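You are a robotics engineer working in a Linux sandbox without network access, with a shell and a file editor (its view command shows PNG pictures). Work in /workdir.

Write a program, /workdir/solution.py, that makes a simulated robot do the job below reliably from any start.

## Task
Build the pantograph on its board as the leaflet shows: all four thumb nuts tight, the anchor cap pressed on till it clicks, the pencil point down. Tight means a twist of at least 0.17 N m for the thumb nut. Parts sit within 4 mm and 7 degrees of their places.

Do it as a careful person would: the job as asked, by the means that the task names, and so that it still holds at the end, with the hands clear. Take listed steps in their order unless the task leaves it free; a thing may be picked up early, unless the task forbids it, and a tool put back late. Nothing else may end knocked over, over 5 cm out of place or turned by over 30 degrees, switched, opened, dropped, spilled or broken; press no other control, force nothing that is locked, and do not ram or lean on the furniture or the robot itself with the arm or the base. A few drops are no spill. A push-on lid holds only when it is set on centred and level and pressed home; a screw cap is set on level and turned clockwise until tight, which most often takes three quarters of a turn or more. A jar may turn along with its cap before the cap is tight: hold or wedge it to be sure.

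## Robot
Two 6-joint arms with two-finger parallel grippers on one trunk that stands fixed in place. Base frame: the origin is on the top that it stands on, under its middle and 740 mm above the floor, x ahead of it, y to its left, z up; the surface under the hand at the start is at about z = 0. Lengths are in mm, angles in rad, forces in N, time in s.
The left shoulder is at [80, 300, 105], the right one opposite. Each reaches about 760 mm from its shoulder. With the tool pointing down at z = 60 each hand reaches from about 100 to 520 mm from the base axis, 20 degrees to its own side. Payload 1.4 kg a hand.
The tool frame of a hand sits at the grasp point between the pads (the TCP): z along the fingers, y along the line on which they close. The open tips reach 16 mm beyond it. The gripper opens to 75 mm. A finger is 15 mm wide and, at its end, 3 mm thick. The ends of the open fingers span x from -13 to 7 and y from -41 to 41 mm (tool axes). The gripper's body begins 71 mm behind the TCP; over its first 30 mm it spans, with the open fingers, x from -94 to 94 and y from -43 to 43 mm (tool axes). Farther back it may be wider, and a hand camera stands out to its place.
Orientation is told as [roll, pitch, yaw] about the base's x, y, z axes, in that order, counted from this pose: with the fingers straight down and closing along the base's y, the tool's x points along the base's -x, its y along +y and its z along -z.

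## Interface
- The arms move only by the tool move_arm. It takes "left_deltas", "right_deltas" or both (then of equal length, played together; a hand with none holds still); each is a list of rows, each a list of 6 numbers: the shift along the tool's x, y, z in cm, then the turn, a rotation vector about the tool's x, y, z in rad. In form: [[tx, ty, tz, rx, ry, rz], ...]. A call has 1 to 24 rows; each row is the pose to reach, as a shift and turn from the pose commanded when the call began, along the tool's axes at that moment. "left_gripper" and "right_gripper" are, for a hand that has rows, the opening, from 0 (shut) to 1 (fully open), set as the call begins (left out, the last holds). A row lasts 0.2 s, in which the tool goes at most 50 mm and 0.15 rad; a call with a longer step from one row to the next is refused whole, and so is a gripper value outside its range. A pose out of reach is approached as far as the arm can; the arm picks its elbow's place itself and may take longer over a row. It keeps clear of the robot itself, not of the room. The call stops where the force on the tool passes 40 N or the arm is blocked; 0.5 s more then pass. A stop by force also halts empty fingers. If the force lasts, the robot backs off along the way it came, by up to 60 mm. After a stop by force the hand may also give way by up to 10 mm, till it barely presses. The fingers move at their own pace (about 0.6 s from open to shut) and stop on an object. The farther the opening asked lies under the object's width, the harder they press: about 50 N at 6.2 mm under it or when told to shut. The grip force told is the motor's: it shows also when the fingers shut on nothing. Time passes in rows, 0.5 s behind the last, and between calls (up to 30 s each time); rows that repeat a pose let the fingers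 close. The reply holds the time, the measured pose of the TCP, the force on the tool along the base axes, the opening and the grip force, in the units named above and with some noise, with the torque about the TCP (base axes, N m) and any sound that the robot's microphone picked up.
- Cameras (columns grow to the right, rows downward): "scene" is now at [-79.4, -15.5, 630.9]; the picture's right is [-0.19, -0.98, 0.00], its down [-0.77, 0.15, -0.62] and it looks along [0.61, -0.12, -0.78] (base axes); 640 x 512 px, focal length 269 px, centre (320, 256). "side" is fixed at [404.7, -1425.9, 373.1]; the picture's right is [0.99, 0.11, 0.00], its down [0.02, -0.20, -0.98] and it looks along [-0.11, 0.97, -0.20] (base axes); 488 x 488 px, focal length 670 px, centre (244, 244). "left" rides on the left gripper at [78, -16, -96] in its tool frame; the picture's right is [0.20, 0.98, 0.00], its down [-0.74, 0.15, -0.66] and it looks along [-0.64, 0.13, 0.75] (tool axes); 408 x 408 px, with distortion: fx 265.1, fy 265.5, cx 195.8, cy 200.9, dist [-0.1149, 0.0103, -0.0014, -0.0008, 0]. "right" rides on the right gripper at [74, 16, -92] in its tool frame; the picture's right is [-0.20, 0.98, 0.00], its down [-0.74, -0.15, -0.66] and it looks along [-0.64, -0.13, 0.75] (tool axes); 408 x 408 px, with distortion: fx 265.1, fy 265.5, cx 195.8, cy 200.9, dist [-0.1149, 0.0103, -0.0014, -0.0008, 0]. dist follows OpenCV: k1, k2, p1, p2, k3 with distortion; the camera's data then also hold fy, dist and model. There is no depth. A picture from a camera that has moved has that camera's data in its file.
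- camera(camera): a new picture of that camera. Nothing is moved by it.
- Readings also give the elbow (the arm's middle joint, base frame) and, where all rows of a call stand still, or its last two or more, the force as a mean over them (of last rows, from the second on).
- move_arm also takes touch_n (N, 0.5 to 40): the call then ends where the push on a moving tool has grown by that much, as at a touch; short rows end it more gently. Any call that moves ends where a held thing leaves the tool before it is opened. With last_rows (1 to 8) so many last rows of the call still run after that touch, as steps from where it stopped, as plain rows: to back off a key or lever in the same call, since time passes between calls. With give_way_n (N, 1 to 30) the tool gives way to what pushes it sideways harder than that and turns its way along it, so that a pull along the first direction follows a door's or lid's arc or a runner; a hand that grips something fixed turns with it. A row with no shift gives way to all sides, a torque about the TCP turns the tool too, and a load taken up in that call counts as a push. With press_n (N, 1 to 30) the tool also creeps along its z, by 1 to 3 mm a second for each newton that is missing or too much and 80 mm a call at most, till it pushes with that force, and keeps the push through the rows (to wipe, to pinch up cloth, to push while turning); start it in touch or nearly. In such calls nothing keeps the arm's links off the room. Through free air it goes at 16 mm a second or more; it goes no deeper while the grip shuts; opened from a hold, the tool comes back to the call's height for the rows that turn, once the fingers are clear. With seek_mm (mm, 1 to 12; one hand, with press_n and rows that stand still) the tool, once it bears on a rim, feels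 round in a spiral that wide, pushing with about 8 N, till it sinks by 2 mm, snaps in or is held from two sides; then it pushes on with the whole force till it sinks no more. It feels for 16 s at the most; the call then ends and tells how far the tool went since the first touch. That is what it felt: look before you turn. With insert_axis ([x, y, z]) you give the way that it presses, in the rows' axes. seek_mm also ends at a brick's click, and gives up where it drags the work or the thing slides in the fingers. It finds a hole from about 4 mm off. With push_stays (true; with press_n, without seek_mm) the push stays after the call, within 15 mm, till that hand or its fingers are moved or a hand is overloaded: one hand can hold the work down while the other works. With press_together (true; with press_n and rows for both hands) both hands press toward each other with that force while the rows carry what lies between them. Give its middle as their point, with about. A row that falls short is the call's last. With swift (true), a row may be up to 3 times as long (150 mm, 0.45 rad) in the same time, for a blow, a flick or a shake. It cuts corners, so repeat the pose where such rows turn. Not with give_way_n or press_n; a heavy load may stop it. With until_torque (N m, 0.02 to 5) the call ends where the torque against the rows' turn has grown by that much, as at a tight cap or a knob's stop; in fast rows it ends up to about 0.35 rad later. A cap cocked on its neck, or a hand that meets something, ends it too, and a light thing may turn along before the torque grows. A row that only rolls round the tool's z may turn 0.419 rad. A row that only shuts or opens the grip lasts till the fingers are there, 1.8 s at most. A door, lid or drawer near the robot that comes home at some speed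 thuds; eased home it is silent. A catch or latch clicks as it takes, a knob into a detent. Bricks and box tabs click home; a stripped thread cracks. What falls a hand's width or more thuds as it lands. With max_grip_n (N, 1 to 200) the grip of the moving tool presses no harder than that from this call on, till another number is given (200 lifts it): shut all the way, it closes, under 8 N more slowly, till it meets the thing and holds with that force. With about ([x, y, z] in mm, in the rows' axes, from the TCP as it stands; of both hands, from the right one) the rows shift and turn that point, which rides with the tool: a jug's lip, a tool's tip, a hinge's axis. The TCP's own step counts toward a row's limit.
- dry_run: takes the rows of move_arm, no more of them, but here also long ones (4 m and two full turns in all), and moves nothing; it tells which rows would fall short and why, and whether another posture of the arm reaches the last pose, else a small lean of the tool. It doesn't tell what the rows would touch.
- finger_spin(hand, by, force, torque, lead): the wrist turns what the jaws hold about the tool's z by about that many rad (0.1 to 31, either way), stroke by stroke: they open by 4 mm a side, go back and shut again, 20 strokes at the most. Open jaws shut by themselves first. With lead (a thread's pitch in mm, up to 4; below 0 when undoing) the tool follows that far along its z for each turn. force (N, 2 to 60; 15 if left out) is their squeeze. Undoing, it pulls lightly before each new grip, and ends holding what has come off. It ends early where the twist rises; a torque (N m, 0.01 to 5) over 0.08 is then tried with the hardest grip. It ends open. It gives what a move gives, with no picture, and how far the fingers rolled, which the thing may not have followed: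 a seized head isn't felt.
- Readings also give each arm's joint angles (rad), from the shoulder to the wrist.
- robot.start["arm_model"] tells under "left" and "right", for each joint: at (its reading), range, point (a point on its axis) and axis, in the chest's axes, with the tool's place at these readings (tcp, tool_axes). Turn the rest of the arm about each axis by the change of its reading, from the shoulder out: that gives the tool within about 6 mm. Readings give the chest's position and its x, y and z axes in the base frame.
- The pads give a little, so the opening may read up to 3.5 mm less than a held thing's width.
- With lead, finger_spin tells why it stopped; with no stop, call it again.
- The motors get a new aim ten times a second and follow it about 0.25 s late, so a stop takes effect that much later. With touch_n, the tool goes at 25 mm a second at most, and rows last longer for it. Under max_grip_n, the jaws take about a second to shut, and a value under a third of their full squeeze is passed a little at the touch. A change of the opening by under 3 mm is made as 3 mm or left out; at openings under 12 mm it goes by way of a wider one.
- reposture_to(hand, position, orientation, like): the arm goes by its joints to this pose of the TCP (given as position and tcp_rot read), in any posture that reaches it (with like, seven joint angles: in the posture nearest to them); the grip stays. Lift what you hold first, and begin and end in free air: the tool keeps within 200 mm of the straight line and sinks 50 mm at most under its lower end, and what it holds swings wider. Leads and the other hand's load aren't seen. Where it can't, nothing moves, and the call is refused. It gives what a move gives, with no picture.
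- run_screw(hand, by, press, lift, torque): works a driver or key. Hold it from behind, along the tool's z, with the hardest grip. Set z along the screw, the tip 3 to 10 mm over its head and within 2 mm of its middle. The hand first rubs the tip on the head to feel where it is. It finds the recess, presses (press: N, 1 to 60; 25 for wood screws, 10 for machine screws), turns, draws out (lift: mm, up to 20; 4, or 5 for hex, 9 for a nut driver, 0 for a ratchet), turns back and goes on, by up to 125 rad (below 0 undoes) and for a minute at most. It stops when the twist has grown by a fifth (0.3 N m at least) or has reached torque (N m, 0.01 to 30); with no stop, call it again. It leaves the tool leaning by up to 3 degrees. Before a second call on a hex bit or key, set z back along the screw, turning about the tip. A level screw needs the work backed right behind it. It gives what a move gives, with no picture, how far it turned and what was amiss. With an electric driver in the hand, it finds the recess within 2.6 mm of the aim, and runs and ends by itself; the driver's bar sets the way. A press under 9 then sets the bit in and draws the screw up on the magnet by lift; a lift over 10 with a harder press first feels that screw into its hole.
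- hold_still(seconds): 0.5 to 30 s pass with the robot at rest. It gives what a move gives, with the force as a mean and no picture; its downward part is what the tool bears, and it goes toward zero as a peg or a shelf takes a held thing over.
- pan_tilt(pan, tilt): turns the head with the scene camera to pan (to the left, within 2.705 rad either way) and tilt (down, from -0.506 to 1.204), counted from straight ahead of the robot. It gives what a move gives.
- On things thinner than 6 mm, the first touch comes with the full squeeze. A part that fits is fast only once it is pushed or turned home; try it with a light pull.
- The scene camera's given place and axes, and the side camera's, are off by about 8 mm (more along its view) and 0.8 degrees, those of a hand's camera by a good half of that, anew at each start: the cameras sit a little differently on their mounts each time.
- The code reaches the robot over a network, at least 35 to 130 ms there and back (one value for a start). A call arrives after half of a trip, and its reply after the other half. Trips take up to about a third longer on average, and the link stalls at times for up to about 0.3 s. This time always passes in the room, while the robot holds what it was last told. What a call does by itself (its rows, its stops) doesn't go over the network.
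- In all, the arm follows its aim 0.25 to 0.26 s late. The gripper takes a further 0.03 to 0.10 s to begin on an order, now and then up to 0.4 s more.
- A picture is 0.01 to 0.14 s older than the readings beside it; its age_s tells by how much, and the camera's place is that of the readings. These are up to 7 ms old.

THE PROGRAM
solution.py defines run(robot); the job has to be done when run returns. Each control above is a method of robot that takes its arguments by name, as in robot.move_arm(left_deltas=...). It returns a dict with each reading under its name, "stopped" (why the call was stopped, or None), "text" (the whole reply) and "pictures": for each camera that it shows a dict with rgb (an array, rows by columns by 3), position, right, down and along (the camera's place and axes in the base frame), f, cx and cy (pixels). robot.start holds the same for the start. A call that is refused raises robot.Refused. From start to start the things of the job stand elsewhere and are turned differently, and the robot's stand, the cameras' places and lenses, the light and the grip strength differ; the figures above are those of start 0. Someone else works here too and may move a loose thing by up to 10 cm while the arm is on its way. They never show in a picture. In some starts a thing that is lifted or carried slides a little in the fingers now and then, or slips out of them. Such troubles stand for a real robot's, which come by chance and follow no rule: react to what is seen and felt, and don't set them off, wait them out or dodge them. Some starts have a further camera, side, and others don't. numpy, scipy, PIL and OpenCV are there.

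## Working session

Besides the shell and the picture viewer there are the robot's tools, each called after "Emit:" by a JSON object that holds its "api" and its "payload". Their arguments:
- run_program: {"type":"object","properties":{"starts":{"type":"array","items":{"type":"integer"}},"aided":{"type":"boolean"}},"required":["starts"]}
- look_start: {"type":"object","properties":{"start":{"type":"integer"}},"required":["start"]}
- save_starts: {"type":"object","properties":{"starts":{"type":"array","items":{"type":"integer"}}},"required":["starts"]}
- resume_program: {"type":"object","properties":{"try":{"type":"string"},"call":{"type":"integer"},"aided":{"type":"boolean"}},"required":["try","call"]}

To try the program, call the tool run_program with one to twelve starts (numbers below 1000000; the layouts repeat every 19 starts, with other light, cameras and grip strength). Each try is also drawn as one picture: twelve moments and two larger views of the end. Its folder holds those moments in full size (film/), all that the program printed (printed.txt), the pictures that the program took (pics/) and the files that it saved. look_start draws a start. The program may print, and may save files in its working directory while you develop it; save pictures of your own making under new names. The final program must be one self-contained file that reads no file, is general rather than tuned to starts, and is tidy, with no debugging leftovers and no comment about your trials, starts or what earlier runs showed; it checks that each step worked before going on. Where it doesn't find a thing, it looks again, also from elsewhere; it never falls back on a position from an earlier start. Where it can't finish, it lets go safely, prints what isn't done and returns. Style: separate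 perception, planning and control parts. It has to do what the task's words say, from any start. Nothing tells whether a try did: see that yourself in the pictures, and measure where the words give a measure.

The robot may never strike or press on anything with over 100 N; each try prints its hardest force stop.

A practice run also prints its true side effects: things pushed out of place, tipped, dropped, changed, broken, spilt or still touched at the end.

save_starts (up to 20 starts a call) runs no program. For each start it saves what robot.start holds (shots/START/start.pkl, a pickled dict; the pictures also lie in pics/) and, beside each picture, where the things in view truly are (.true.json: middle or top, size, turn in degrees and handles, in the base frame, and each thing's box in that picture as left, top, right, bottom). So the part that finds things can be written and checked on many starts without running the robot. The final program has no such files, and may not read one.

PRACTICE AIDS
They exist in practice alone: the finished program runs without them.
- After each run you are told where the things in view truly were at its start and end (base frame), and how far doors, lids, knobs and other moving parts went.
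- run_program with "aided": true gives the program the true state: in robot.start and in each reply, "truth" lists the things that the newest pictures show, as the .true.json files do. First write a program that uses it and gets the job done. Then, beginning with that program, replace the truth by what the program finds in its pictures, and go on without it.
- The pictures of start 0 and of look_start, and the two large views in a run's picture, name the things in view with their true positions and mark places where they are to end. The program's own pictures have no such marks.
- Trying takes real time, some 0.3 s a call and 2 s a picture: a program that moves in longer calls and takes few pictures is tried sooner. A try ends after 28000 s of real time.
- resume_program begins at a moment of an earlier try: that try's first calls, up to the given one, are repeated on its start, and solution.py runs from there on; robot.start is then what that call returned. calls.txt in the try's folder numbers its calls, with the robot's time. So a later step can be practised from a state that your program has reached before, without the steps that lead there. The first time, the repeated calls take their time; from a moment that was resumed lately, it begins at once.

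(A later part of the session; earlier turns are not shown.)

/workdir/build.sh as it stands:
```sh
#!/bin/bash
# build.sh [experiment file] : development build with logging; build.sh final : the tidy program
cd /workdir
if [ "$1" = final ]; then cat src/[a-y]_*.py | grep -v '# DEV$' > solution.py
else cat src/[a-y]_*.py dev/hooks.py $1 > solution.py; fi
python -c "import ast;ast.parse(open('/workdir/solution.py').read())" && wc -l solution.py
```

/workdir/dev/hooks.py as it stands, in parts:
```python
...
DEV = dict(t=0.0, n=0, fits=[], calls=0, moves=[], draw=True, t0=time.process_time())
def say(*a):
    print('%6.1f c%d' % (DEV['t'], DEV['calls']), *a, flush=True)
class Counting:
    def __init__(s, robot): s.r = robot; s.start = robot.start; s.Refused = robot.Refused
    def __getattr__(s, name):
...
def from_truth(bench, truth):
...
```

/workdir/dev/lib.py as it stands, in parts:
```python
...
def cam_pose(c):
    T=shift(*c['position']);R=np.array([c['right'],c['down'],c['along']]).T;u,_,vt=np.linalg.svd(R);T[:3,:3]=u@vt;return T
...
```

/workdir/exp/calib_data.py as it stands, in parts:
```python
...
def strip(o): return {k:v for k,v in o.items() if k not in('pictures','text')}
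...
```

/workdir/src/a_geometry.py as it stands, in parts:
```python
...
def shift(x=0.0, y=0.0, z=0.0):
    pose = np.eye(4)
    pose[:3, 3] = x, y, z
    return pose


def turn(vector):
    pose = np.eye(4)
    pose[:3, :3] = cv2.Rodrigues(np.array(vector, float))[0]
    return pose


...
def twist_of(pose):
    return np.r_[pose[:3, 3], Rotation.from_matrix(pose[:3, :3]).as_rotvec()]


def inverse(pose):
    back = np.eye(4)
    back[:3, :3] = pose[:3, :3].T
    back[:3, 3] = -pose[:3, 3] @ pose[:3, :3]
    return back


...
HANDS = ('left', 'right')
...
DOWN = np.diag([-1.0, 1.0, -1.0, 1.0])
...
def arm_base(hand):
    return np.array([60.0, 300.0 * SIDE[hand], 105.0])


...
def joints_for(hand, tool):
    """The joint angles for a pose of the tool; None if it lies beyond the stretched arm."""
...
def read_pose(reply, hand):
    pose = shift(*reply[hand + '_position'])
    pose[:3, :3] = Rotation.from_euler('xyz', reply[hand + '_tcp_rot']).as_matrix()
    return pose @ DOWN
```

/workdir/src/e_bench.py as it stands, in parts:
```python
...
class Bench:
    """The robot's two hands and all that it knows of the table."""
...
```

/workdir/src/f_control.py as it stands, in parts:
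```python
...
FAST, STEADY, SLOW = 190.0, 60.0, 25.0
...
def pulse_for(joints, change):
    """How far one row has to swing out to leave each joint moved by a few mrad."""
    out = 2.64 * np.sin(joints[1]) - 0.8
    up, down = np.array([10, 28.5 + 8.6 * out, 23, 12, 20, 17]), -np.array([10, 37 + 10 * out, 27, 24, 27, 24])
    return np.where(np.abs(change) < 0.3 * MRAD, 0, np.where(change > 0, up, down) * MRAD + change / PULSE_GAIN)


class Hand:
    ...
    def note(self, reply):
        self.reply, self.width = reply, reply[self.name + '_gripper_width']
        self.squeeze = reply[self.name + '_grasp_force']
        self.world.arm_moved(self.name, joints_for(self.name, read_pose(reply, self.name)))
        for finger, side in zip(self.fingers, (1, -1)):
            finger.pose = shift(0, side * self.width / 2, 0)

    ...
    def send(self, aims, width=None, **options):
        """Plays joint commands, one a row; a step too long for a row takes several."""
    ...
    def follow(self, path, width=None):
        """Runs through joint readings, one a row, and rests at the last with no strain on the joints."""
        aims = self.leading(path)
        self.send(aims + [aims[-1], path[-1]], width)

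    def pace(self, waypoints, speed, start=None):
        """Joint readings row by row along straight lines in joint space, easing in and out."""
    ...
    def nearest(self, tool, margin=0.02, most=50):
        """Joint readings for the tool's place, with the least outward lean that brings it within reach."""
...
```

Emit:
{"api": "run_program", "payload": {"starts": [0,2,5], "aided": true}}

```text
start 0: the program ran to its end; ended at 209 s after 159 calls; force stops 0; side effects: none; picture: runs/013_start0/film.png
truly, at the start (base frame, mm): pantograph board middle [283.0, -66.0, 23.0], turned -91.0 degrees; pivot middle [316.0, -304.0, 34.0], turned -92.0 degrees; pivot middle [241.0, -516.0, 21.0], turned 125.0 degrees; pivot middle [430.0, -395.0, 21.0], turned 118.0 degrees; tracer pivot middle [310.0, -472.0, 34.0], turned -92.0 degrees; plain long bar middle [411.0, 268.0, 30.0], turned -93.0 degrees; socket bar middle [355.0, 271.0, 37.0], turned -93.0 degrees; short bar middle [299.0, 273.0, 30.0], turned -93.0 degrees; short bar middle [243.0, 276.0, 30.0], turned -93.0 degrees; thick pencil middle [383.0, -419.0, 44.0], turned -92.0 degrees; thumb nut middle [216.0, -283.0, 25.0], turned -111.0 degrees; thumb nut middle [436.0, -316.0, 7.0], turned 166.0 degrees; thumb nut middle [363.0, -542.0, 7.0], turned 155.0 degrees; thumb nut middle [391.0, -468.0, 25.0], turned -6.0 degrees; anchor cap middle [280.0, -427.0, 27.0], turned -166.0 degrees; bar board middle [327.0, 272.0, 13.0], turned -93.0 degrees
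truly, at the end (base frame, mm): pantograph board middle [283.0, -66.0, 23.0], turned -91.0 degrees; pivot middle [287.0, -133.0, 32.0], turned -30.0 degrees; pivot middle [355.0, -67.0, 32.0], turned -31.0 degrees; pivot middle [289.0, 1.0, 32.0], turned 149.0 degrees; tracer pivot middle [221.0, -66.0, 32.0], turned 30.0 degrees; plain long bar middle [411.0, 268.0, 30.0], turned -93.0 degrees; socket bar middle [355.0, 271.0, 37.0], turned -93.0 degrees; short bar middle [299.0, 273.0, 30.0], turned -93.0 degrees; short bar middle [243.0, 276.0, 30.0], turned -93.0 degrees; thick pencil middle [383.0, -419.0, 44.0], turned -92.0 degrees; thumb nut middle [216.0, -283.0, 25.0], turned -111.0 degrees; thumb nut middle [436.0, -316.0, 7.0], turned 166.0 degrees; thumb nut middle [363.0, -542.0, 7.0], turned 155.0 degrees; thumb nut middle [391.0, -468.0, 25.0], turned -6.0 degrees; anchor cap middle [280.0, -427.0, 27.0], turned -166.0 degrees; blue drape middle [315.0, 513.0, 18.0], its own corners [[281.0, 526.0, 1.0], [216.0, 453.0, 19.0], [374.0, 501.0, 1.0], [335.0, 597.0, 1.0]], 28% lying open

 149.3 c111 hover error [-0.37 -0.58 -0.2  -9.87 -4.35  1.14]
 156.7 c118   look 118 r: board 135 q0.95 d0.2/1; pivot 20 q0.57 d0.1/2
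 156.7 c118 hover error [-0.14 -0.14 -0.35 -9.74 -4.88  0.76]
 159.7 c120 after sink True [-0.3  -0.17 -2.15  5.61 32.03 -1.88] true off [0.2 0.3] z [12.0, 55.0] tilt 1 yaw 60.0 board [283.0, -66.0] -91.0
 162.9 c123   look 123 r: board 140 q0.96 d0.3/1; pivot 35 q0.84 d0.5/42
 162.9 c123 released [-0.59 -0.13 -2.47  7.42 -9.11 -3.39] true off [0.2 0.3] z [11.0, 53.0] tilt 0 yaw 61.0 board [283.0, -66.0] -91.0
 162.9 c123 CHECKPOINT 123 cpu 4
 162.9 c123 plan tracer 0.6811148114370021 ('right', 0.0) 0.08203659499999993
 168.2 c125   look 125 r: pivot_board 56 q0.98 d1.1/2; tracer_pivot 36 q0.90 d0.4/29
 170.6 c126 glide error [-1.67 -1.4  -1.57  3.75  0.95 -2.23]
 170.6 c127   look 127 r: pivot_board 44 q0.98 d0.3/1; tracer_pivot 40 q0.73 d0.1/6
 174.4 c129 glide error [ -0.62  -1.36  -0.34  -1.17  -1.5  -11.38]
 174.4 c130   look 130 r: pivot_board 30 q0.97 d0.3/1; tracer_pivot 29 q0.68 d0.3/1
 175.7 c132   look 132 r: pivot_board 32 q0.97 d0.3/1; tracer_pivot 29 q0.74 d0.1/4
 178.1 c134 gripped 4.8 49.3 [ 0.22 -1.22  2.03 -1.11  0.84 -1.21]
 178.1 c134 in hand [ -0.5    0.1    0.96 -10.3    0.2   12.49]
 178.1 c135   look 135 r: pivot_board 30 q0.97 d0.1/0; !tracer_pivot 6 q0.82 d0.6/15
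 178.1 c135 in hand [ -0.49   0.13   0.94 -10.54   0.13  12.57]
 180.2 c137   look 137 r: pivot_board 46 q0.98 d0.3/1; tracer_pivot 27 q0.93 d1.5/13
 180.2 c137 in hand [-1.7  -0.69  0.88 -5.12  3.84  2.96]
 188.3 c140   look 140 r: board 115 q0.98 d0.8/1; tracer_pivot 24 q0.95 d0.1/11
 190.5 c142   look 142 r: board 103 q0.96 d0.8/2; tracer_pivot 19 q0.70 d0.2/3
 190.5 c142 hover error [-0.42  2.86 -4.31 -0.99 -0.56  5.7 ]
 199.5 c150   look 150 r: board 96 q0.97 d1.9/5; tracer_pivot 20 q0.80 d0.1/8
 199.5 c150 hover error [  2.08  -0.42   0.42  -3.   -13.91 -10.14]
 203.3 c154   look 154 r: board 98 q0.97 d0.6/1; tracer_pivot 19 q0.64 d0.1/4
 203.3 c154 hover error [ 0.03  0.2   0.21  0.48 -2.19 -2.53]
 206.2 c156 after sink True [  0.01  -0.41   2.01 -10.18  18.38   1.58] true off [ 0.2 -1.1] z [18.0, 60.0] tilt 1 yaw 121.0 board [283.0, -66.0] -91.0
 209.3 c159   look 159 r: board 111 q0.98 d0.3/1; tracer_pivot 35 q0.64 d2.3/62
 209.3 c159 released [ -1.54  -1.62   1.27   9.35 -38.61   7.88] true off [ 0.2 -1.1] z [11.0, 53.0] tilt 0 yaw 121.0 board [283.0, -66.0] -91.0
 209.3 c159 CHECKPOINT 159 cpu 5
 209.3 c159 CHECKPOINT 159 cpu 5

start 2: the program crashed; ended at 32 s after 26 calls; force stops 0; side effects: pg pivot2 is still touched; picture: runs/013_start2/film.png
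truly, at the start (base frame, mm): pantograph board middle [326.0, 139.0, 23.0], turned -90.0 degrees; pivot middle [307.0, -121.0, 34.0], turned -100.0 degrees; pivot middle [297.0, -177.0, 34.0], turned -100.0 degrees; pivot middle [448.0, -208.0, 21.0], turned 86.0 degrees; tracer pivot middle [450.0, -255.0, 21.0], turned 115.0 degrees; plain long bar middle [408.0, 462.0, 30.0], turned -95.0 degrees; socket bar middle [353.0, 467.0, 37.0], turned -95.0 degrees; short bar middle [297.0, 472.0, 30.0], turned -95.0 degrees; short bar middle [241.0, 476.0, 30.0], turned -95.0 degrees; thick pencil middle [357.0, -245.0, 44.0], turned -100.0 degrees; thumb nut middle [197.0, -93.0, 25.0], turned 173.0 degrees; thumb nut middle [354.0, -142.0, 25.0], turned 137.0 degrees; thumb nut middle [343.0, -349.0, 12.0], turned -10.0 degrees; thumb nut middle [262.0, -283.0, 25.0], turned -56.0 degrees; anchor cap middle [467.0, -181.0, 9.0], turned 51.0 degrees; bar board middle [325.0, 469.0, 13.0], turned -95.0 degrees
truly, at the end (base frame, mm): pantograph board middle [326.0, 139.0, 23.0], turned -90.0 degrees; pivot middle [307.0, -121.0, 34.0], turned -100.0 degrees; pivot middle [330.0, 207.0, 47.0], turned 148.0 degrees; tracer pivot middle [450.0, -255.0, 21.0], turned 115.0 degrees; plain long bar middle [408.0, 462.0, 30.0], turned -95.0 degrees; socket bar middle [353.0, 467.0, 37.0], turned -95.0 degrees; short bar middle [297.0, 472.0, 30.0], turned -95.0 degrees; short bar middle [241.0, 476.0, 30.0], turned -95.0 degrees; thick pencil middle [357.0, -245.0, 44.0], turned -100.0 degrees; thumb nut middle [197.0, -93.0, 25.0], turned 173.0 degrees; thumb nut middle [343.0, -349.0, 12.0], turned -10.0 degrees; thumb nut middle [262.0, -283.0, 25.0], turned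 -56.0 degrees; anchor cap middle [467.0, -181.0, 9.0], turned 51.0 degrees; leaflet middle [569.0, 147.0, 133.0], turned -90.0 degrees; bar board middle [325.0, 469.0, 13.0], turned -95.0 degrees; blue drape middle [315.0, 713.0, 18.0], its own corners [[281.0, 726.0, 1.0], [216.0, 653.0, 19.0], [374.0, 701.0, 1.0], [335.0, 797.0, 1.0]], 28% lying open
2/2; finger 60 q0.98 d0.1/2; pivot_board 27 q0.96 d1.9/6; pivot 29 q0.95 d2.1/5
  11.7 c8 glide error [ 0.51 -4.46  0.09  2.96  4.78 -5.5 ]
  11.7 c9   look 9 r: finger 56 q0.98 d0.1/1; finger 60 q0.98 d0.1/2; pivot_board 27 q0.96 d0.5/3; pivot 29 q0.95 d1.1/4
  16.1 c12 glide error [ 1.07 -1.55  0.52  2.2   0.4  -3.64]
  16.1 c13   look 13 r: finger 56 q0.98 d0.0/1; finger 59 q0.98 d0.1/1; pivot_board 23 q0.96 d0.5/2; pivot 31 q0.94 d0.8/13
  17.4 c15   look 15 r: finger 56 q0.98 d0.0/1; finger 60 q0.98 d0.1/1; pivot_board 22 q0.96 d0.5/1; pivot 34 q0.97 d0.9/4
  19.7 c17 gripped 5.1 50.7 [-1.83 -2.04  0.77  1.19  2.63  1.7 ]
  19.7 c17 in hand [ 0.64  0.23  0.39 -3.25  8.82 -8.9 ]
  19.7 c18   look 18 r: pivot_board 22 q0.96 d0.1/0; pivot 27 q0.94 d0.6/4
  19.7 c18 in hand [ 0.28 -0.32  0.46 -6.87 10.1  -8.95]
  21.8 c20   look 20 r: pivot_board 20 q0.95 d0.3/2; pivot 37 q0.96 d0.2/4
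  21.8 c20 in hand [ 0.08 -0.41  0.63 -7.21 10.93 -5.59]
  26.3 c22   look 22 r: board 66 q0.84 d11.2/14; bar_board 18 q0.84 d1.6/6; pivot 37 q0.95 d0.4/7
  29.3 c24   look 24 r: board 58 q0.57 d0.3/2; board 57 q0.58 d0.2/2; bar_board 20 q0.77 d0.5/1; pivot 36 q0.71 d0.1/3
  29.3 c24 hover error [  0.95   0.21  -2.3  -14.51   5.69  -8.59]
  32.0 c26 CHECKPOINT 26 cpu 2
Traceback (most recent call last):
  File "solution.py", line 1328, in run
    ok = hover(bench, hand, bench.board, seat, 8, TIGHT, sink=3)
  File "solution.py", line 1227, in hover
    hand.trim(goal, point, tolerance)
    ~~~~~~~~~^^^^^^^^^^^^^^^^^^^^^^^^
  File "solution.py", line 956, in trim
    self.send([here, here + pulse_for(here, change), here])
    ~~~~~~~~~^^^^^^^^^^^^^^^^^^^^^^^^^^^^^^^^^^^^^^^^^^^^^^
  File "solution.py", line 876, in send
    self.note(self.robot.move_arm(**{self.name + '_deltas': deltas}, **options))
    ~~~~~~~~~^^^^^^^^^^^^^^^^^^^^^^^^^^^^^^^^^^^^^^^^^^^^^^^^^^^^^^^^^^^^^^^^^^^
  File "solution.py", line 849, in note
    self.world.arm_moved(self.name, joints_for(self.name, read_pose(reply, self.name)))
    ~~~~~~~~~~~~~~~~~~~~^^^^^^^^^^^^^^^^^^^^^^^^^^^^^^^^^^^^^^^^^^^^^^^^^^^^^^^^^^^^^^^
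  File "solution.py", line 444, in arm_moved
    step = joints - arm.joints
           ~~~~~~~^~~~~~~~~~~~
TypeError: unsupported operand type(s) for -: 'NoneType' and 'float'

start 5: the program crashed; ended at 39 s after 29 calls; force stops 0; side effects: pg pivot1 is still touched; picture: runs/013_start5/film.png
truly, at the start (base frame, mm): pantograph board middle [376.0, 142.0, 23.0], turned -91.0 degrees; pivot middle [380.0, -101.0, 34.0], turned -90.0 degrees; pivot middle [497.0, -220.0, 21.0], turned -39.0 degrees; pivot middle [339.0, -315.0, 21.0], turned 30.0 degrees; tracer pivot middle [380.0, -269.0, 34.0], turned -90.0 degrees; plain long bar middle [420.0, 475.0, 30.0], turned -92.0 degrees; socket bar middle [364.0, 477.0, 37.0], turned -92.0 degrees; short bar middle [308.0, 479.0, 30.0], turned -92.0 degrees; short bar middle [252.0, 480.0, 30.0], turned -92.0 degrees; thick pencil middle [451.0, -214.0, 44.0], turned -90.0 degrees; thumb nut middle [283.0, -89.0, 25.0], turned -32.0 degrees; thumb nut middle [388.0, -179.0, 25.0], turned -95.0 degrees; thumb nut middle [443.0, -90.0, 25.0], turned -146.0 degrees; thumb nut middle [483.0, -273.0, 25.0], turned -147.0 degrees; anchor cap middle [317.0, -205.0, 27.0], turned 39.0 degrees; bar board middle [336.0, 478.0, 13.0], turned -92.0 degrees
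truly, at the end (base frame, mm): pantograph board middle [376.0, 142.0, 23.0], turned -91.0 degrees; pivot middle [380.0, -101.0, 34.0], turned -90.0 degrees; pivot middle [448.0, 141.0, 48.0], turned -30.0 degrees; pivot middle [339.0, -315.0, 21.0], turned 30.0 degrees; tracer pivot middle [380.0, -269.0, 34.0], turned -90.0 degrees; plain long bar middle [420.0, 475.0, 30.0], turned -92.0 degrees; socket bar middle [364.0, 477.0, 37.0], turned -92.0 degrees; short bar middle [308.0, 479.0, 30.0], turned -92.0 degrees; short bar middle [252.0, 480.0, 30.0], turned -92.0 degrees; thick pencil middle [450.0, -214.0, 44.0], turned -90.0 degrees; thumb nut middle [283.0, -89.0, 25.0], turned -32.0 degrees; thumb nut middle [388.0, -179.0, 25.0], turned -95.0 degrees; thumb nut middle [443.0, -90.0, 25.0], turned -146.0 degrees; thumb nut middle [483.0, -273.0, 25.0], turned -147.0 degrees; anchor cap middle [317.0, -205.0, 27.0], turned 39.0 degrees; leaflet middle [602.0, 77.0, 133.0], turned -90.0 degrees
.20169430199999994
  11.8 c7   look 7 r: finger 57 q0.86 d0.1/5; finger 60 q0.98 d0.1/2; pivot_board 31 q0.97 d1.0/7; pivot 26 q0.89 d1.1/11
  14.0 c8 glide error [-0.68  0.45 -1.91 -1.76  7.95  4.75]
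  14.0 c9   look 9 r: finger 57 q0.90 d0.1/3; finger 60 q0.95 d0.1/1; pivot_board 33 q0.97 d0.9/2; pivot 26 q0.89 d0.3/2
  17.5 c11 glide error [-0.59  2.7  -0.85  0.69  4.76  9.18]
  17.5 c12   look 12 r: finger 56 q0.91 d0.1/3; finger 60 q0.97 d0.1/0; pivot_board 30 q0.94 d0.4/1; pivot 21 q0.89 d0.2/3
  25.2 c19   look 19 r: finger 57 q0.95 d0.1/2; finger 60 q0.97 d0.1/0; pivot_board 30 q0.97 d0.2/1; pivot 22 q0.86 d0.2/4
  27.7 c21 gripped 4.6 59.6 [ 0.18  1.54  0.05 -2.71  0.19  0.9 ]
  27.7 c21 in hand [-0.23 -0.46  0.65  5.22  8.25 -3.73]
  27.7 c22   look 22 r: pivot_board 30 q0.97 d0.1/0; pivot 15 q0.87 d0.3/17
  27.7 c22 in hand [-0.17  0.14  0.69 17.97  8.41  6.82]
  29.9 c24   look 24 r: pivot_board 29 q0.97 d0.3/0; pivot 32 q0.95 d0.8/10
  29.9 c24 in hand [-0.71 -0.08  1.14  8.85  8.41  2.73]
  35.3 c26   look 26 r: board 48 q0.95 d2.6/5; pivot 35 q0.95 d0.2/8
  37.5 c28   look 28 r: board 57 q0.59 d2.1/4; board 57 q0.62 d0.1/1; pivot 29 q0.77 d0.1/5
  37.5 c28 hover error [-1.89 -0.24  1.88 -1.68 -1.95  9.38]
  39.0 c29 CHECKPOINT 29 cpu 2
Traceback (most recent call last):
  File "solution.py", line 1328, in run
    ok = hover(bench, hand, bench.board, seat, 8, TIGHT, sink=3)
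  File "solution.py", line 1227, in hover
    hand.trim(goal, point, tolerance)
    ~~~~~~~~~^^^^^^^^^^^^^^^^^^^^^^^^
  File "solution.py", line 956, in trim
    self.send([here, here + pulse_for(here, change), here])
    ~~~~~~~~~^^^^^^^^^^^^^^^^^^^^^^^^^^^^^^^^^^^^^^^^^^^^^^
  File "solution.py", line 876, in send
    self.note(self.robot.move_arm(**{self.name + '_deltas': deltas}, **options))
    ~~~~~~~~~^^^^^^^^^^^^^^^^^^^^^^^^^^^^^^^^^^^^^^^^^^^^^^^^^^^^^^^^^^^^^^^^^^^
  File "solution.py", line 849, in note
    self.world.arm_moved(self.name, joints_for(self.name, read_pose(reply, self.name)))
    ~~~~~~~~~~~~~~~~~~~~^^^^^^^^^^^^^^^^^^^^^^^^^^^^^^^^^^^^^^^^^^^^^^^^^^^^^^^^^^^^^^^
  File "solution.py", line 444, in arm_moved
    step = joints - arm.joints
           ~~~~~~~^~~~~~~~~~~~
TypeError: unsupported operand type(s) for -: 'NoneType' and 'float'
```

```bash
cd /workdir
cat > dev/m1.py <<'E'
from lib import *
M=pickle.load(open(sys.argv[1]+'/moves.pkl','rb'))
np.set_printoptions(precision=1,suppress=True,linewidth=200,formatter={'float':lambda x:'%5.1f'%x})
for t,h,q0,aim0,chunk,q1,w in M[int(sys.argv[2]):int(sys.argv[3])]:
    if len(chunk)<=5 and np.allclose(chunk[-1],q0) and np.abs(chunk-q0).max()>1e-6:
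        k=np.abs(chunk-q0).max(1).argmax();print('%5.1f pulse%d'%(t,len(chunk)),(chunk[k]-q0)*1e3,'->',(q1-q0)*1e3)
    else: print('%5.1f move%2d'%(t,len(chunk)),(chunk[-1]-q0)*1e3,'err',(q1-chunk[-1])*1e3,'q2 %.2f'%q1[1])
E
cd dev; python m1.py ../runs/013_start0 0 75
```

```text
  5.5 move17 [1450.7 -636.4 309.6 -74.1  13.7 -30.4] err [  0.5   1.9  -0.7   1.5  17.2  -8.0] q2 -0.20
 11.1 move21 [860.6 227.6 -247.8  10.2   6.9 -881.1] err [ -4.2   7.3   8.7  -3.5   6.1  -0.2] q2 0.63
 13.8 move 9 [-10.7 -25.6 154.9 -170.1  10.7 -10.0] err [  4.2   8.7  10.8  -6.5  -1.6  -3.0] q2 0.61
 15.2 pulse3 [-51.5 -70.9   0.0 -34.7   0.0 -25.9] -> [ -8.4 -12.0   2.9 -10.1  -2.7  -4.1]
 16.4 pulse3 [  0.0 -52.7   0.0  19.5   0.0  21.2] -> [  0.8   0.2  -1.0  -1.1   0.5   3.2]
 17.6 pulse3 [  0.0 -52.7   0.0  22.7   0.0  20.4] -> [ -2.6  -0.1  -0.2   0.4   0.1   3.6]
 18.8 pulse3 [  0.0 -52.9   0.0  22.6  30.7 -29.5] -> [  2.8   0.4  -1.4   1.6   3.7  -5.8]
 20.0 pulse3 [  0.0 -52.4   0.0  23.9  24.5  19.2] -> [  0.8   0.2   0.0   0.3   3.0   2.2]
 21.2 pulse3 [  0.0 -52.5   0.0  23.9 -31.3  18.8] -> [  0.9  -0.1   0.0   1.2  -5.2   1.1]
 22.4 pulse3 [  0.0 -52.5   0.0  20.9 -29.1   0.0] -> [ -1.0  -2.2   3.1   2.0  -0.5   1.0]
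 24.4 move 7 [  1.5  14.3  58.9 -72.0  -3.2  -1.2] err [ -2.2  -4.9   0.9  -0.3  -2.4  -0.2] q2 0.61
 25.8 pulse3 [  0.0  45.2   0.0 -34.7  49.8 -36.6] -> [ -1.4   5.7   0.6  -0.8  12.5  -7.1]
 27.2 move 2 [  2.4  -6.1   1.1  -1.3 -14.0   3.8] err [ -1.2   5.8  -0.8   0.5  12.6  -5.3] q2 0.62
 28.2 move 2 [  1.2  -5.8   0.8  -0.5 -12.6   5.3] err [ -1.2   5.8  -0.8   0.5  12.6  -5.3] q2 0.62
 30.4 move 7 [  0.0 -11.3 -61.7  73.1  -0.0  -0.0] err [ -0.4   8.4   5.7  -3.6   0.8  -2.6] q2 0.61
 35.2 move20 [1109.6 -31.1 -80.0 105.4   1.2 -577.2] err [ -5.5   8.3   8.3  -2.5   0.8   3.0] q2 0.59
 37.4 move 7 [ 36.1  -9.4  75.6 -82.8   6.5 -16.6] err [ -1.8  11.8   2.6   0.3   1.5  -3.8] q2 0.59
 38.9 pulse3 [  0.0 -51.7   0.0 -50.8   0.0  32.0] -> [ -2.6   1.1   0.2  -7.7  -1.1   7.1]
 40.1 pulse3 [  0.0 -52.5   0.0 -29.5  21.2 -27.0] -> [ -0.7   0.2  -1.6  -2.2   0.6  -1.3]
 41.3 pulse3 [  0.0 -52.1   0.0  14.0   0.0 -27.4] -> [  0.2  -3.3   5.2  -2.1  -0.1  -3.2]
 42.5 pulse3 [  0.0 -53.6   0.0 -26.5   0.0   0.0] -> [  0.0  -5.6   1.1  -5.0  -0.9  -2.0]
 43.7 pulse3 [  0.0   0.0   0.0  20.1   0.0   0.0] -> [  1.2   0.3  -0.9   0.6   0.0   0.8]
 44.9 pulse3 [  0.0   0.0   0.0  20.9   0.0   0.0] -> [  0.2  -0.9   1.4  -0.5  -0.0  -0.2]
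 46.1 pulse3 [  0.0   0.0   0.0  19.2   0.0   0.0] -> [  0.5   0.2  -1.9   1.7  -0.0  -0.5]
 47.5 pulse3 [  0.0   0.0   0.0  17.4   0.0   0.0] -> [  1.0   2.6  -3.6   3.6  -2.9  -2.2]
 48.7 pulse3 [  0.0  37.4   0.0  14.8  25.0  23.1] -> [ -0.6  -0.5   1.6  -1.8   1.9   2.5]
 49.9 pulse3 [  0.0  37.1   0.0  15.0  21.7  23.1] -> [  0.6   2.7  -0.4  -0.4   0.8   2.4]
 52.1 move 7 [  0.0  49.3   0.0   0.0   0.0   0.0] err [  2.0 -32.1  -2.7  -0.5  -1.3  -1.0] q2 0.60
 52.9 move 1 [  0.0   0.0   0.0   0.0   0.0   0.0] err [ -0.9  -1.5  -1.1   0.8  -0.8  -1.0] q2 0.60
 54.0 move 2 [  0.0   0.0   0.0   0.0   0.0   0.0] err [ -0.5  -0.4   0.3   0.2   0.0   0.5] q2 0.60
 56.0 move 7 [ -2.0  -3.5 -113.5 117.1  -0.1   2.0] err [  0.0   1.3   5.8  -5.0   0.9   5.0] q2 0.60
 60.7 move18 [-1142.1 -188.0 109.0 118.5  56.3 -199.7] err [  1.0  34.4 -26.6  22.1 -18.0  13.4] q2 0.44
 64.7 move17 [-805.6 -139.5 353.4 -175.1  30.0 -121.0] err [  2.1  -3.2   4.0   0.9  -1.1  -0.2] q2 0.30
 67.1 move 8 [-17.9  14.7 105.9 -123.2  -1.1  12.2] err [  2.9  -4.7   2.0   0.3   1.2   5.0] q2 0.31
 68.5 pulse3 [  0.0  34.5   0.0  14.4 -53.0 -43.0] -> [ -0.7   2.3   2.9   1.0 -16.3  -7.4]
 70.7 move 8 [ -0.6  15.0  73.5 -88.6  16.6  -4.6] err [ -0.3  -0.2   3.4  -0.6  -1.1  -4.4] q2 0.33
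 72.2 move 2 [ -2.0  -1.0   1.1  -1.8   0.2   6.0] err [  0.4  -0.7   3.5  -0.3  -1.1  -4.1] q2 0.33
 73.2 move 2 [ -0.4   0.7  -3.5   0.3   1.1   4.1] err [  0.4  -0.7   3.5  -0.3  -1.1  -4.1] q2 0.33
 75.4 move 7 [  0.6 -23.9 -51.4  75.3   0.1  -0.6] err [ -2.2   8.0   1.3  -1.0  -0.8   1.6] q2 0.31
 80.6 move21 [439.4  34.2 -292.4 256.5 -73.4 408.1] err [ -7.0 -26.7  27.8 -17.2  11.4 -17.9] q2 0.32
 85.4 move21 [560.8 100.3 -133.9  29.2 -81.4 490.4] err [ -5.3 -16.1  10.8  -7.5  14.6 -16.5] q2 0.40
 90.2 move21 [559.1  89.7 -116.9  19.6 -84.6 489.0] err [ -2.0 -25.7  23.4 -12.8  13.1 -20.8] q2 0.47
 94.8 move20 [372.8  58.9  58.7 -133.4 -41.3 298.1] err [ -4.3  -4.3   3.6   0.5   1.9  -0.3] q2 0.52
 97.0 move 7 [  8.3  17.4  54.0 -68.3  -3.7  -0.4] err [ -3.8  -3.0   4.7   1.9   1.3  -4.3] q2 0.54
 98.3 pulse3 [ 46.1  49.3   0.0 -62.5 -34.3 -41.3] -> [ 10.1   2.7  -1.9 -11.4  -3.2  -9.1]
 99.6 pulse3 [  0.0  45.5   0.0 -33.4 -30.5   0.0] -> [  0.4   3.1   0.2   0.9  -1.9  -1.7]
100.8 pulse3 [  0.0  40.8   0.0 -34.7   0.0  20.4] -> [ -1.3   3.5  -2.1  -1.5  -0.0   1.4]
102.0 pulse3 [  0.0  37.3   0.0 -27.0   0.0  19.3] -> [  0.7  -1.5   3.5  -5.1   0.3   2.5]
103.2 pulse3 [  0.0  37.5   0.0  20.4   0.0   0.0] -> [  0.4   1.2  -0.9   2.5  -0.4   0.3]
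104.4 pulse3 [  0.0  36.2   0.0  15.3   0.0   0.0] -> [  0.9   0.5  -0.3  -0.0   0.0  -0.9]
105.6 pulse3 [  0.0   0.0   0.0  16.9 -29.9   0.0] -> [  0.9  -1.0   1.3  -0.8  -2.8   1.2]
107.0 pulse3 [  0.0  38.2   0.0  12.9 -32.1 -38.7] -> [  0.6   0.5   0.6  -2.1  -3.6  -9.5]
108.2 pulse3 [  0.0  37.2   0.0  15.2  21.5  21.1] -> [ -0.8   0.1  -0.1   0.6   1.9   2.6]
109.4 pulse3 [  0.0  37.1   0.0  14.2 -28.0  20.7] -> [  1.4   1.6  -0.5   0.6  -2.4   0.5]
111.5 move 7 [  0.0  50.1   0.0   0.0   0.0   0.0] err [  1.3 -33.0   1.7  -5.7   0.1  -3.1] q2 0.56
112.3 move 1 [  0.0   0.0   0.0   0.0   0.0   0.0] err [ -1.1  -0.9  -1.5   2.2  -1.4   0.2] q2 0.56
113.4 move 2 [  0.0   0.0   0.0   0.0   0.0   0.0] err [ -0.2   0.2  -0.7   0.5  -0.0   0.2] q2 0.56
115.4 move 7 [ 10.8  -2.8 -113.7 118.1   1.1 -10.8] err [ -2.9  -1.1  -5.3  -0.3  -0.9  -4.4] q2 0.56
118.9 move13 [-477.8 -265.6 255.4 -58.4  95.9 -628.7] err [  4.8  23.1 -14.1  19.5 -15.3  27.0] q2 0.31
122.1 move13 [-452.8 -243.0 286.8 -90.6  71.8 -555.8] err [ -0.8  11.1  -3.9   2.6   2.7   3.0] q2 0.08
124.5 move 8 [ -1.5   7.1 120.4 -137.0  -2.3  -5.4] err [  1.3  -6.3   4.7  -0.1  -3.7  -3.8] q2 0.08
125.9 pulse3 [  0.0  31.5   0.0 -37.3  30.8  30.4] -> [  2.0   3.8   1.6  -0.4   6.2   6.2]
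128.1 move 8 [  1.8  25.9  63.4 -89.9  -4.4  -0.7] err [  1.1  -3.0  -1.6   4.2   0.0  -0.2] q2 0.11
129.5 pulse3 [  0.0  30.6   0.0 -36.0  22.5  24.7] -> [  1.0   3.4   0.1  -0.6   1.1  -0.0]
130.9 move 2 [  0.3  -3.5   1.3  -1.0  -2.2  -1.8] err [  1.1   4.9  -1.7   2.2  -0.3  -0.1] q2 0.11
131.9 move 2 [ -1.1  -4.9   1.7  -2.2   0.3   0.1] err [  1.1   4.9  -1.7   2.2  -0.3  -0.1] q2 0.11
134.0 move 7 [ -0.3 -20.5 -59.6  80.2  -0.0   0.3] err [  1.7   5.0  -0.2   0.7  -1.6  -3.0] q2 0.10
138.2 move17 [737.0  77.6 -159.1  67.5  -1.8 344.0] err [ -1.6   1.4  -4.1   3.2   4.4  -2.9] q2 0.17
140.6 move 8 [  5.1  18.5  74.7 -91.8  -6.1  -5.5] err [ -2.0   0.4   1.5   3.7  -1.6  -2.4] q2 0.19
142.0 pulse3 [  0.0  41.8   0.0 -62.4  35.8  21.8] -> [ -2.5   5.3   0.7 -16.0   4.9   3.4]
143.2 pulse3 [  0.0  32.5   0.0  14.8  24.6 -27.6] -> [ -0.7   3.0   0.4  -1.3   1.6  -3.3]
144.4 pulse3 [  0.0   0.0   0.0  18.2   0.0   0.0] -> [ -0.2   0.3  -0.4   0.1   0.0   0.2]
145.6 pulse3 [  0.0   0.0   0.0  18.1   0.0   0.0] -> [  0.5   1.2  -1.2   2.0  -0.2  -0.5]
146.8 pulse3 [  0.0   0.0   0.0  16.1   0.0   0.0] -> [  0.6  -1.2   1.1  -2.0   0.2  -0.7]
148.1 pulse3 [  0.0   0.0   0.0  18.1   0.0   0.0] -> [ -1.1  -0.1   0.1   0.0   0.1   1.1]
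```

```bash
cd /workdir/dev && cat > m2.py <<'E'
from lib import *
for run in ['011_start%d'%k for k in(1,2,4,5,9,17)]:
    st,L=pickle.load(open(f'/workdir/runs/{run}/log.pkl','rb'))
    for h in HANDS:
        M=inverse(read_pose(st,h))@cam_pose(st['pictures'][h]);D=[];E=[];Q=[];A=[]
        for a,b in zip(L,L[1:]):
            if a[0]=='move' and b[0]=='pic' and a[1]==h==b[1]:
                P=read_pose(a[3],h);C=cam_pose(b[2])@inverse(M);D.append(twist_of(inverse(C)@P)*[1,1,1,1e3,1e3,1e3])
                Q.append((joints_for(h,P),joints_for(h,C)));A.append(a[3][h+'_joint angles'])
        D=np.array(D);Q=np.array(Q);A=np.array(A)
        r=[]
        for k in range(2):
            rr=[]
            for j,c in enumerate((0,1,3,4,5,6)):
                s=np.sign(np.corrcoef(Q[:,k,j],A[:,c])[0,1]);d=Q[:,k,j]-s*A[:,c];rr.append(d.std()*1e3)
                if k==1 and run.endswith('t1'): print(j,s,d.mean().round(4),end='; ')
            r.append(np.array(rr))
        print(run,h,'pose-pic',D.std(0),'ik(pose)-ang',r[0],'ik(pic)-ang',r[1])
print(st['arm_model']['left'])
E
python m2.py
```

```text
0 -1.0 0.0003; 1 1.0 -0.0005; 2 1.0 -1.5708; 3 1.0 -1.5713; 4 1.0 -1.5719; 5 1.0 -0.0009; 011_start1 left pose-pic [0.32 0.28 0.19 1.08 1.12 0.75] ik(pose)-ang [0.63 0.88 0.81 0.89 0.7  0.85] ik(pic)-ang [0.97 2.5  2.81 1.34 1.55 0.98]
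0 1.0 -0.0001; 1 1.0 0.0029; 2 1.0 -1.5741; 3 1.0 -1.5691; 4 -1.0 1.5713; 5 -1.0 0.0004; 011_start1 right pose-pic [0.38 0.47 0.21 1.26 0.91 0.72] ik(pose)-ang [0.79 0.95 1.33 1.13 0.83 0.94] ik(pic)-ang [1.6  3.38 4.99 2.89 1.1  1.87]
011_start2 left pose-pic [0.57 0.58 0.21 1.13 1.29 0.58] ik(pose)-ang [0.64 0.85 1.12 1.1  0.92 0.69] ik(pic)-ang [2.46 3.   3.23 1.93 1.26 2.33]
011_start2 right pose-pic [0.9  0.72 0.17 1.22 1.31 0.55] ik(pose)-ang [0.91 1.12 1.37 1.19 0.79 0.9 ] ik(pic)-ang [3.07 2.3  3.85 2.39 1.05 3.47]
011_start4 left pose-pic [0.43 0.42 0.17 1.07 0.74 0.41] ik(pose)-ang [0.61 1.16 0.97 1.01 0.94 0.67] ik(pic)-ang [1.32 3.34 4.73 2.29 1.09 1.68]
011_start4 right pose-pic [0.47 0.67 0.15 0.89 0.96 0.79] ik(pose)-ang [0.56 1.24 2.34 1.59 0.72 0.86] ik(pic)-ang [2.08 3.93 6.59 2.68 0.83 2.08]
011_start5 left pose-pic [0.48 0.49 0.22 1.44 1.3  0.71] ik(pose)-ang [0.83 0.89 0.93 0.99 0.72 0.98] ik(pic)-ang [1.91 3.33 5.09 2.07 2.95 2.31]
011_start5 right pose-pic [0.58 0.74 0.3  1.49 1.07 0.73] ik(pose)-ang [0.63 1.07 1.75 1.31 0.71 0.86] ik(pic)-ang [1.67 5.13 8.58 3.39 1.05 1.7 ]
011_start9 left pose-pic [0.51 0.44 0.2  1.59 1.37 0.66] ik(pose)-ang [0.7  0.92 1.16 0.93 0.66 1.  ] ik(pic)-ang [2.76 2.18 2.63 2.52 1.38 3.14]
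011_start9 right pose-pic [0.79 0.62 0.37 2.04 0.99 0.9 ] ik(pose)-ang [0.71 1.04 1.5  0.91 0.7  0.86] ik(pic)-ang [1.36 4.61 8.36 3.22 1.66 1.19]
011_start17 left pose-pic [0.34 0.41 0.21 0.76 1.17 0.71] ik(pose)-ang [0.69 1.07 1.63 1.54 0.71 0.91] ik(pic)-ang [2.18 3.49 5.61 3.12 0.97 2.17]
011_start17 right pose-pic [0.49 0.71 0.19 1.06 1.18 0.6 ] ik(pose)-ang [0.75 0.8  1.09 0.78 0.7  0.73] ik(pic)-ang [2.34 1.82 3.17 1.75 0.74 2.77]
{'at': [0.011, 0.43773, 0.0, 1.3357, 1.37427, 1.55491, 0.01553], 'range': [[-2.58309, 3.01942], [-1.53589, 2.05949], [0.0, 0.0], [0.03491, 3.05433], [-1.53589, 1.53589], [0.03491, 3.10669], [-2.05949, 2.05949]], 'point': [[60.0, 300.0, -40.9], [80.0, 299.8, 0.0], [80.0, 299.8, 0.0], [191.9, 298.5, 239.1], [443.9, 295.7, 248.6], [483.0, 295.3, 174.4], [443.3, 295.2, 139.3]], 'axis': [[0.0, 0.0, -1.0], [0.0111, 0.9999, 0.0], [0.0, 0.0, 0.0], [0.0111, 0.9999, 0.0], [0.0111, 0.9999, 0.0], [0.9999, -0.0111, -0.0062], [0.0064, 0.0159, 0.9999]], 'slides': [False, False, False, False, False, False, False], 'tcp': [398.4, 292.9, 8.6], 'tool_axes': [[-1.0, -0.0045, 0.0065], [-0.0046, 0.9999, -0.0158], [-0.0064, -0.0159, -0.9999]]}
```

```bash
cd /workdir && python - <<'E'
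p='/workdir/dev/hooks.py';s=open(p).read()
s=s.replace('''def say(*a):
    print('%6.1f c%d' % (DEV['t'], DEV['calls']), *a, flush=True)''','''def say(*a):
    with open('log.txt', 'a') as f: print('%6.1f c%d' % (DEV['t'], DEV['calls']), *a, file=f)
def tell(*a):
    say(*a); print('%.0f' % DEV['t'], *a, flush=True)''')
open(p,'w').write(s)
E
cat > exp/e2.py <<'E'
def run(robot):
    robot = Counting(robot); bench = Bench(robot); from_truth(bench, robot.start['truth']); rng = np.random.default_rng(1); L = []
    h = bench.hands[1]; strip = lambda o: {k: v for k, v in o.items() if k not in ('pictures', 'truth')}
    for k in range(14):
        az = rng.uniform(.3, 1.0); r = rng.uniform(250, 430)
        T = shift(*(arm_base('right') * [1, 1, 0] + [r * np.cos(az), r * np.sin(az), 105])) @ turn(Z * (az + rng.uniform(-1.5, 1.5))) @ DOWN
        h.follow(h.pace([h.nearest(T)], FAST)); row = [('move', strip(h.reply))]
        for step in 'pphph':
            if step == 'p':
                p = robot.camera(camera='right')['pictures']['right']; row.append(('pic', {k: v for k, v in p.items() if k != 'rgb'}))
            else: row.append(('hold', strip(robot.hold_still(seconds=1.0))))
        h.note(row[-1][1])
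        for j in range(3):
            here = h.joints; d = np.zeros(6); d[3 + j] = 2e-3; h.send([here, here + pulse_for(here, d), here]); row.append(('pulse', strip(h.reply)))
            p = robot.camera(camera='right')['pictures']['right']; row.append(('pic', {k: v for k, v in p.items() if k != 'rgb'}))
        L.append(row)
    pickle.dump((h.mount, L), open('log.pkl', 'wb'))
E
./build.sh exp/e2.py
```

```text
1330 solution.py
```

Emit:
{"api": "run_program", "payload": {"starts": [0], "aided": true}}

```text
start 0: the program ran to its end; ended at 151 s after 169 calls; force stops 0; side effects: none; picture: runs/014_start0/film.png
truly, at the start (base frame, mm): pantograph board middle [283.0, -66.0, 23.0], turned -91.0 degrees; pivot middle [316.0, -304.0, 34.0], turned -92.0 degrees; pivot middle [241.0, -516.0, 21.0], turned 125.0 degrees; pivot middle [430.0, -395.0, 21.0], turned 118.0 degrees; tracer pivot middle [310.0, -472.0, 34.0], turned -92.0 degrees; plain long bar middle [411.0, 268.0, 30.0], turned -93.0 degrees; socket bar middle [355.0, 271.0, 37.0], turned -93.0 degrees; short bar middle [299.0, 273.0, 30.0], turned -93.0 degrees; short bar middle [243.0, 276.0, 30.0], turned -93.0 degrees; thick pencil middle [383.0, -419.0, 44.0], turned -92.0 degrees; thumb nut middle [216.0, -283.0, 25.0], turned -111.0 degrees; thumb nut middle [436.0, -316.0, 7.0], turned 166.0 degrees; thumb nut middle [363.0, -542.0, 7.0], turned 155.0 degrees; thumb nut middle [391.0, -468.0, 25.0], turned -6.0 degrees; anchor cap middle [280.0, -427.0, 27.0], turned -166.0 degrees; bar board middle [327.0, 272.0, 13.0], turned -93.0 degrees
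truly, at the end (base frame, mm): pantograph board middle [283.0, -66.0, 23.0], turned -91.0 degrees; pivot middle [316.0, -304.0, 34.0], turned -92.0 degrees; pivot middle [241.0, -516.0, 21.0], turned 125.0 degrees; pivot middle [430.0, -395.0, 21.0], turned 118.0 degrees; tracer pivot middle [310.0, -472.0, 34.0], turned -92.0 degrees; plain long bar middle [411.0, 268.0, 30.0], turned -93.0 degrees; socket bar middle [355.0, 271.0, 37.0], turned -93.0 degrees; short bar middle [299.0, 273.0, 30.0], turned -93.0 degrees; short bar middle [243.0, 276.0, 30.0], turned -93.0 degrees; thick pencil middle [383.0, -419.0, 44.0], turned -92.0 degrees; thumb nut middle [216.0, -283.0, 25.0], turned -111.0 degrees; thumb nut middle [436.0, -316.0, 7.0], turned 166.0 degrees; thumb nut middle [363.0, -542.0, 7.0], turned 155.0 degrees; thumb nut middle [391.0, -468.0, 25.0], turned -6.0 degrees; anchor cap middle [280.0, -427.0, 27.0], turned -166.0 degrees; bar board middle [327.0, 272.0, 13.0], turned -93.0 degrees
```

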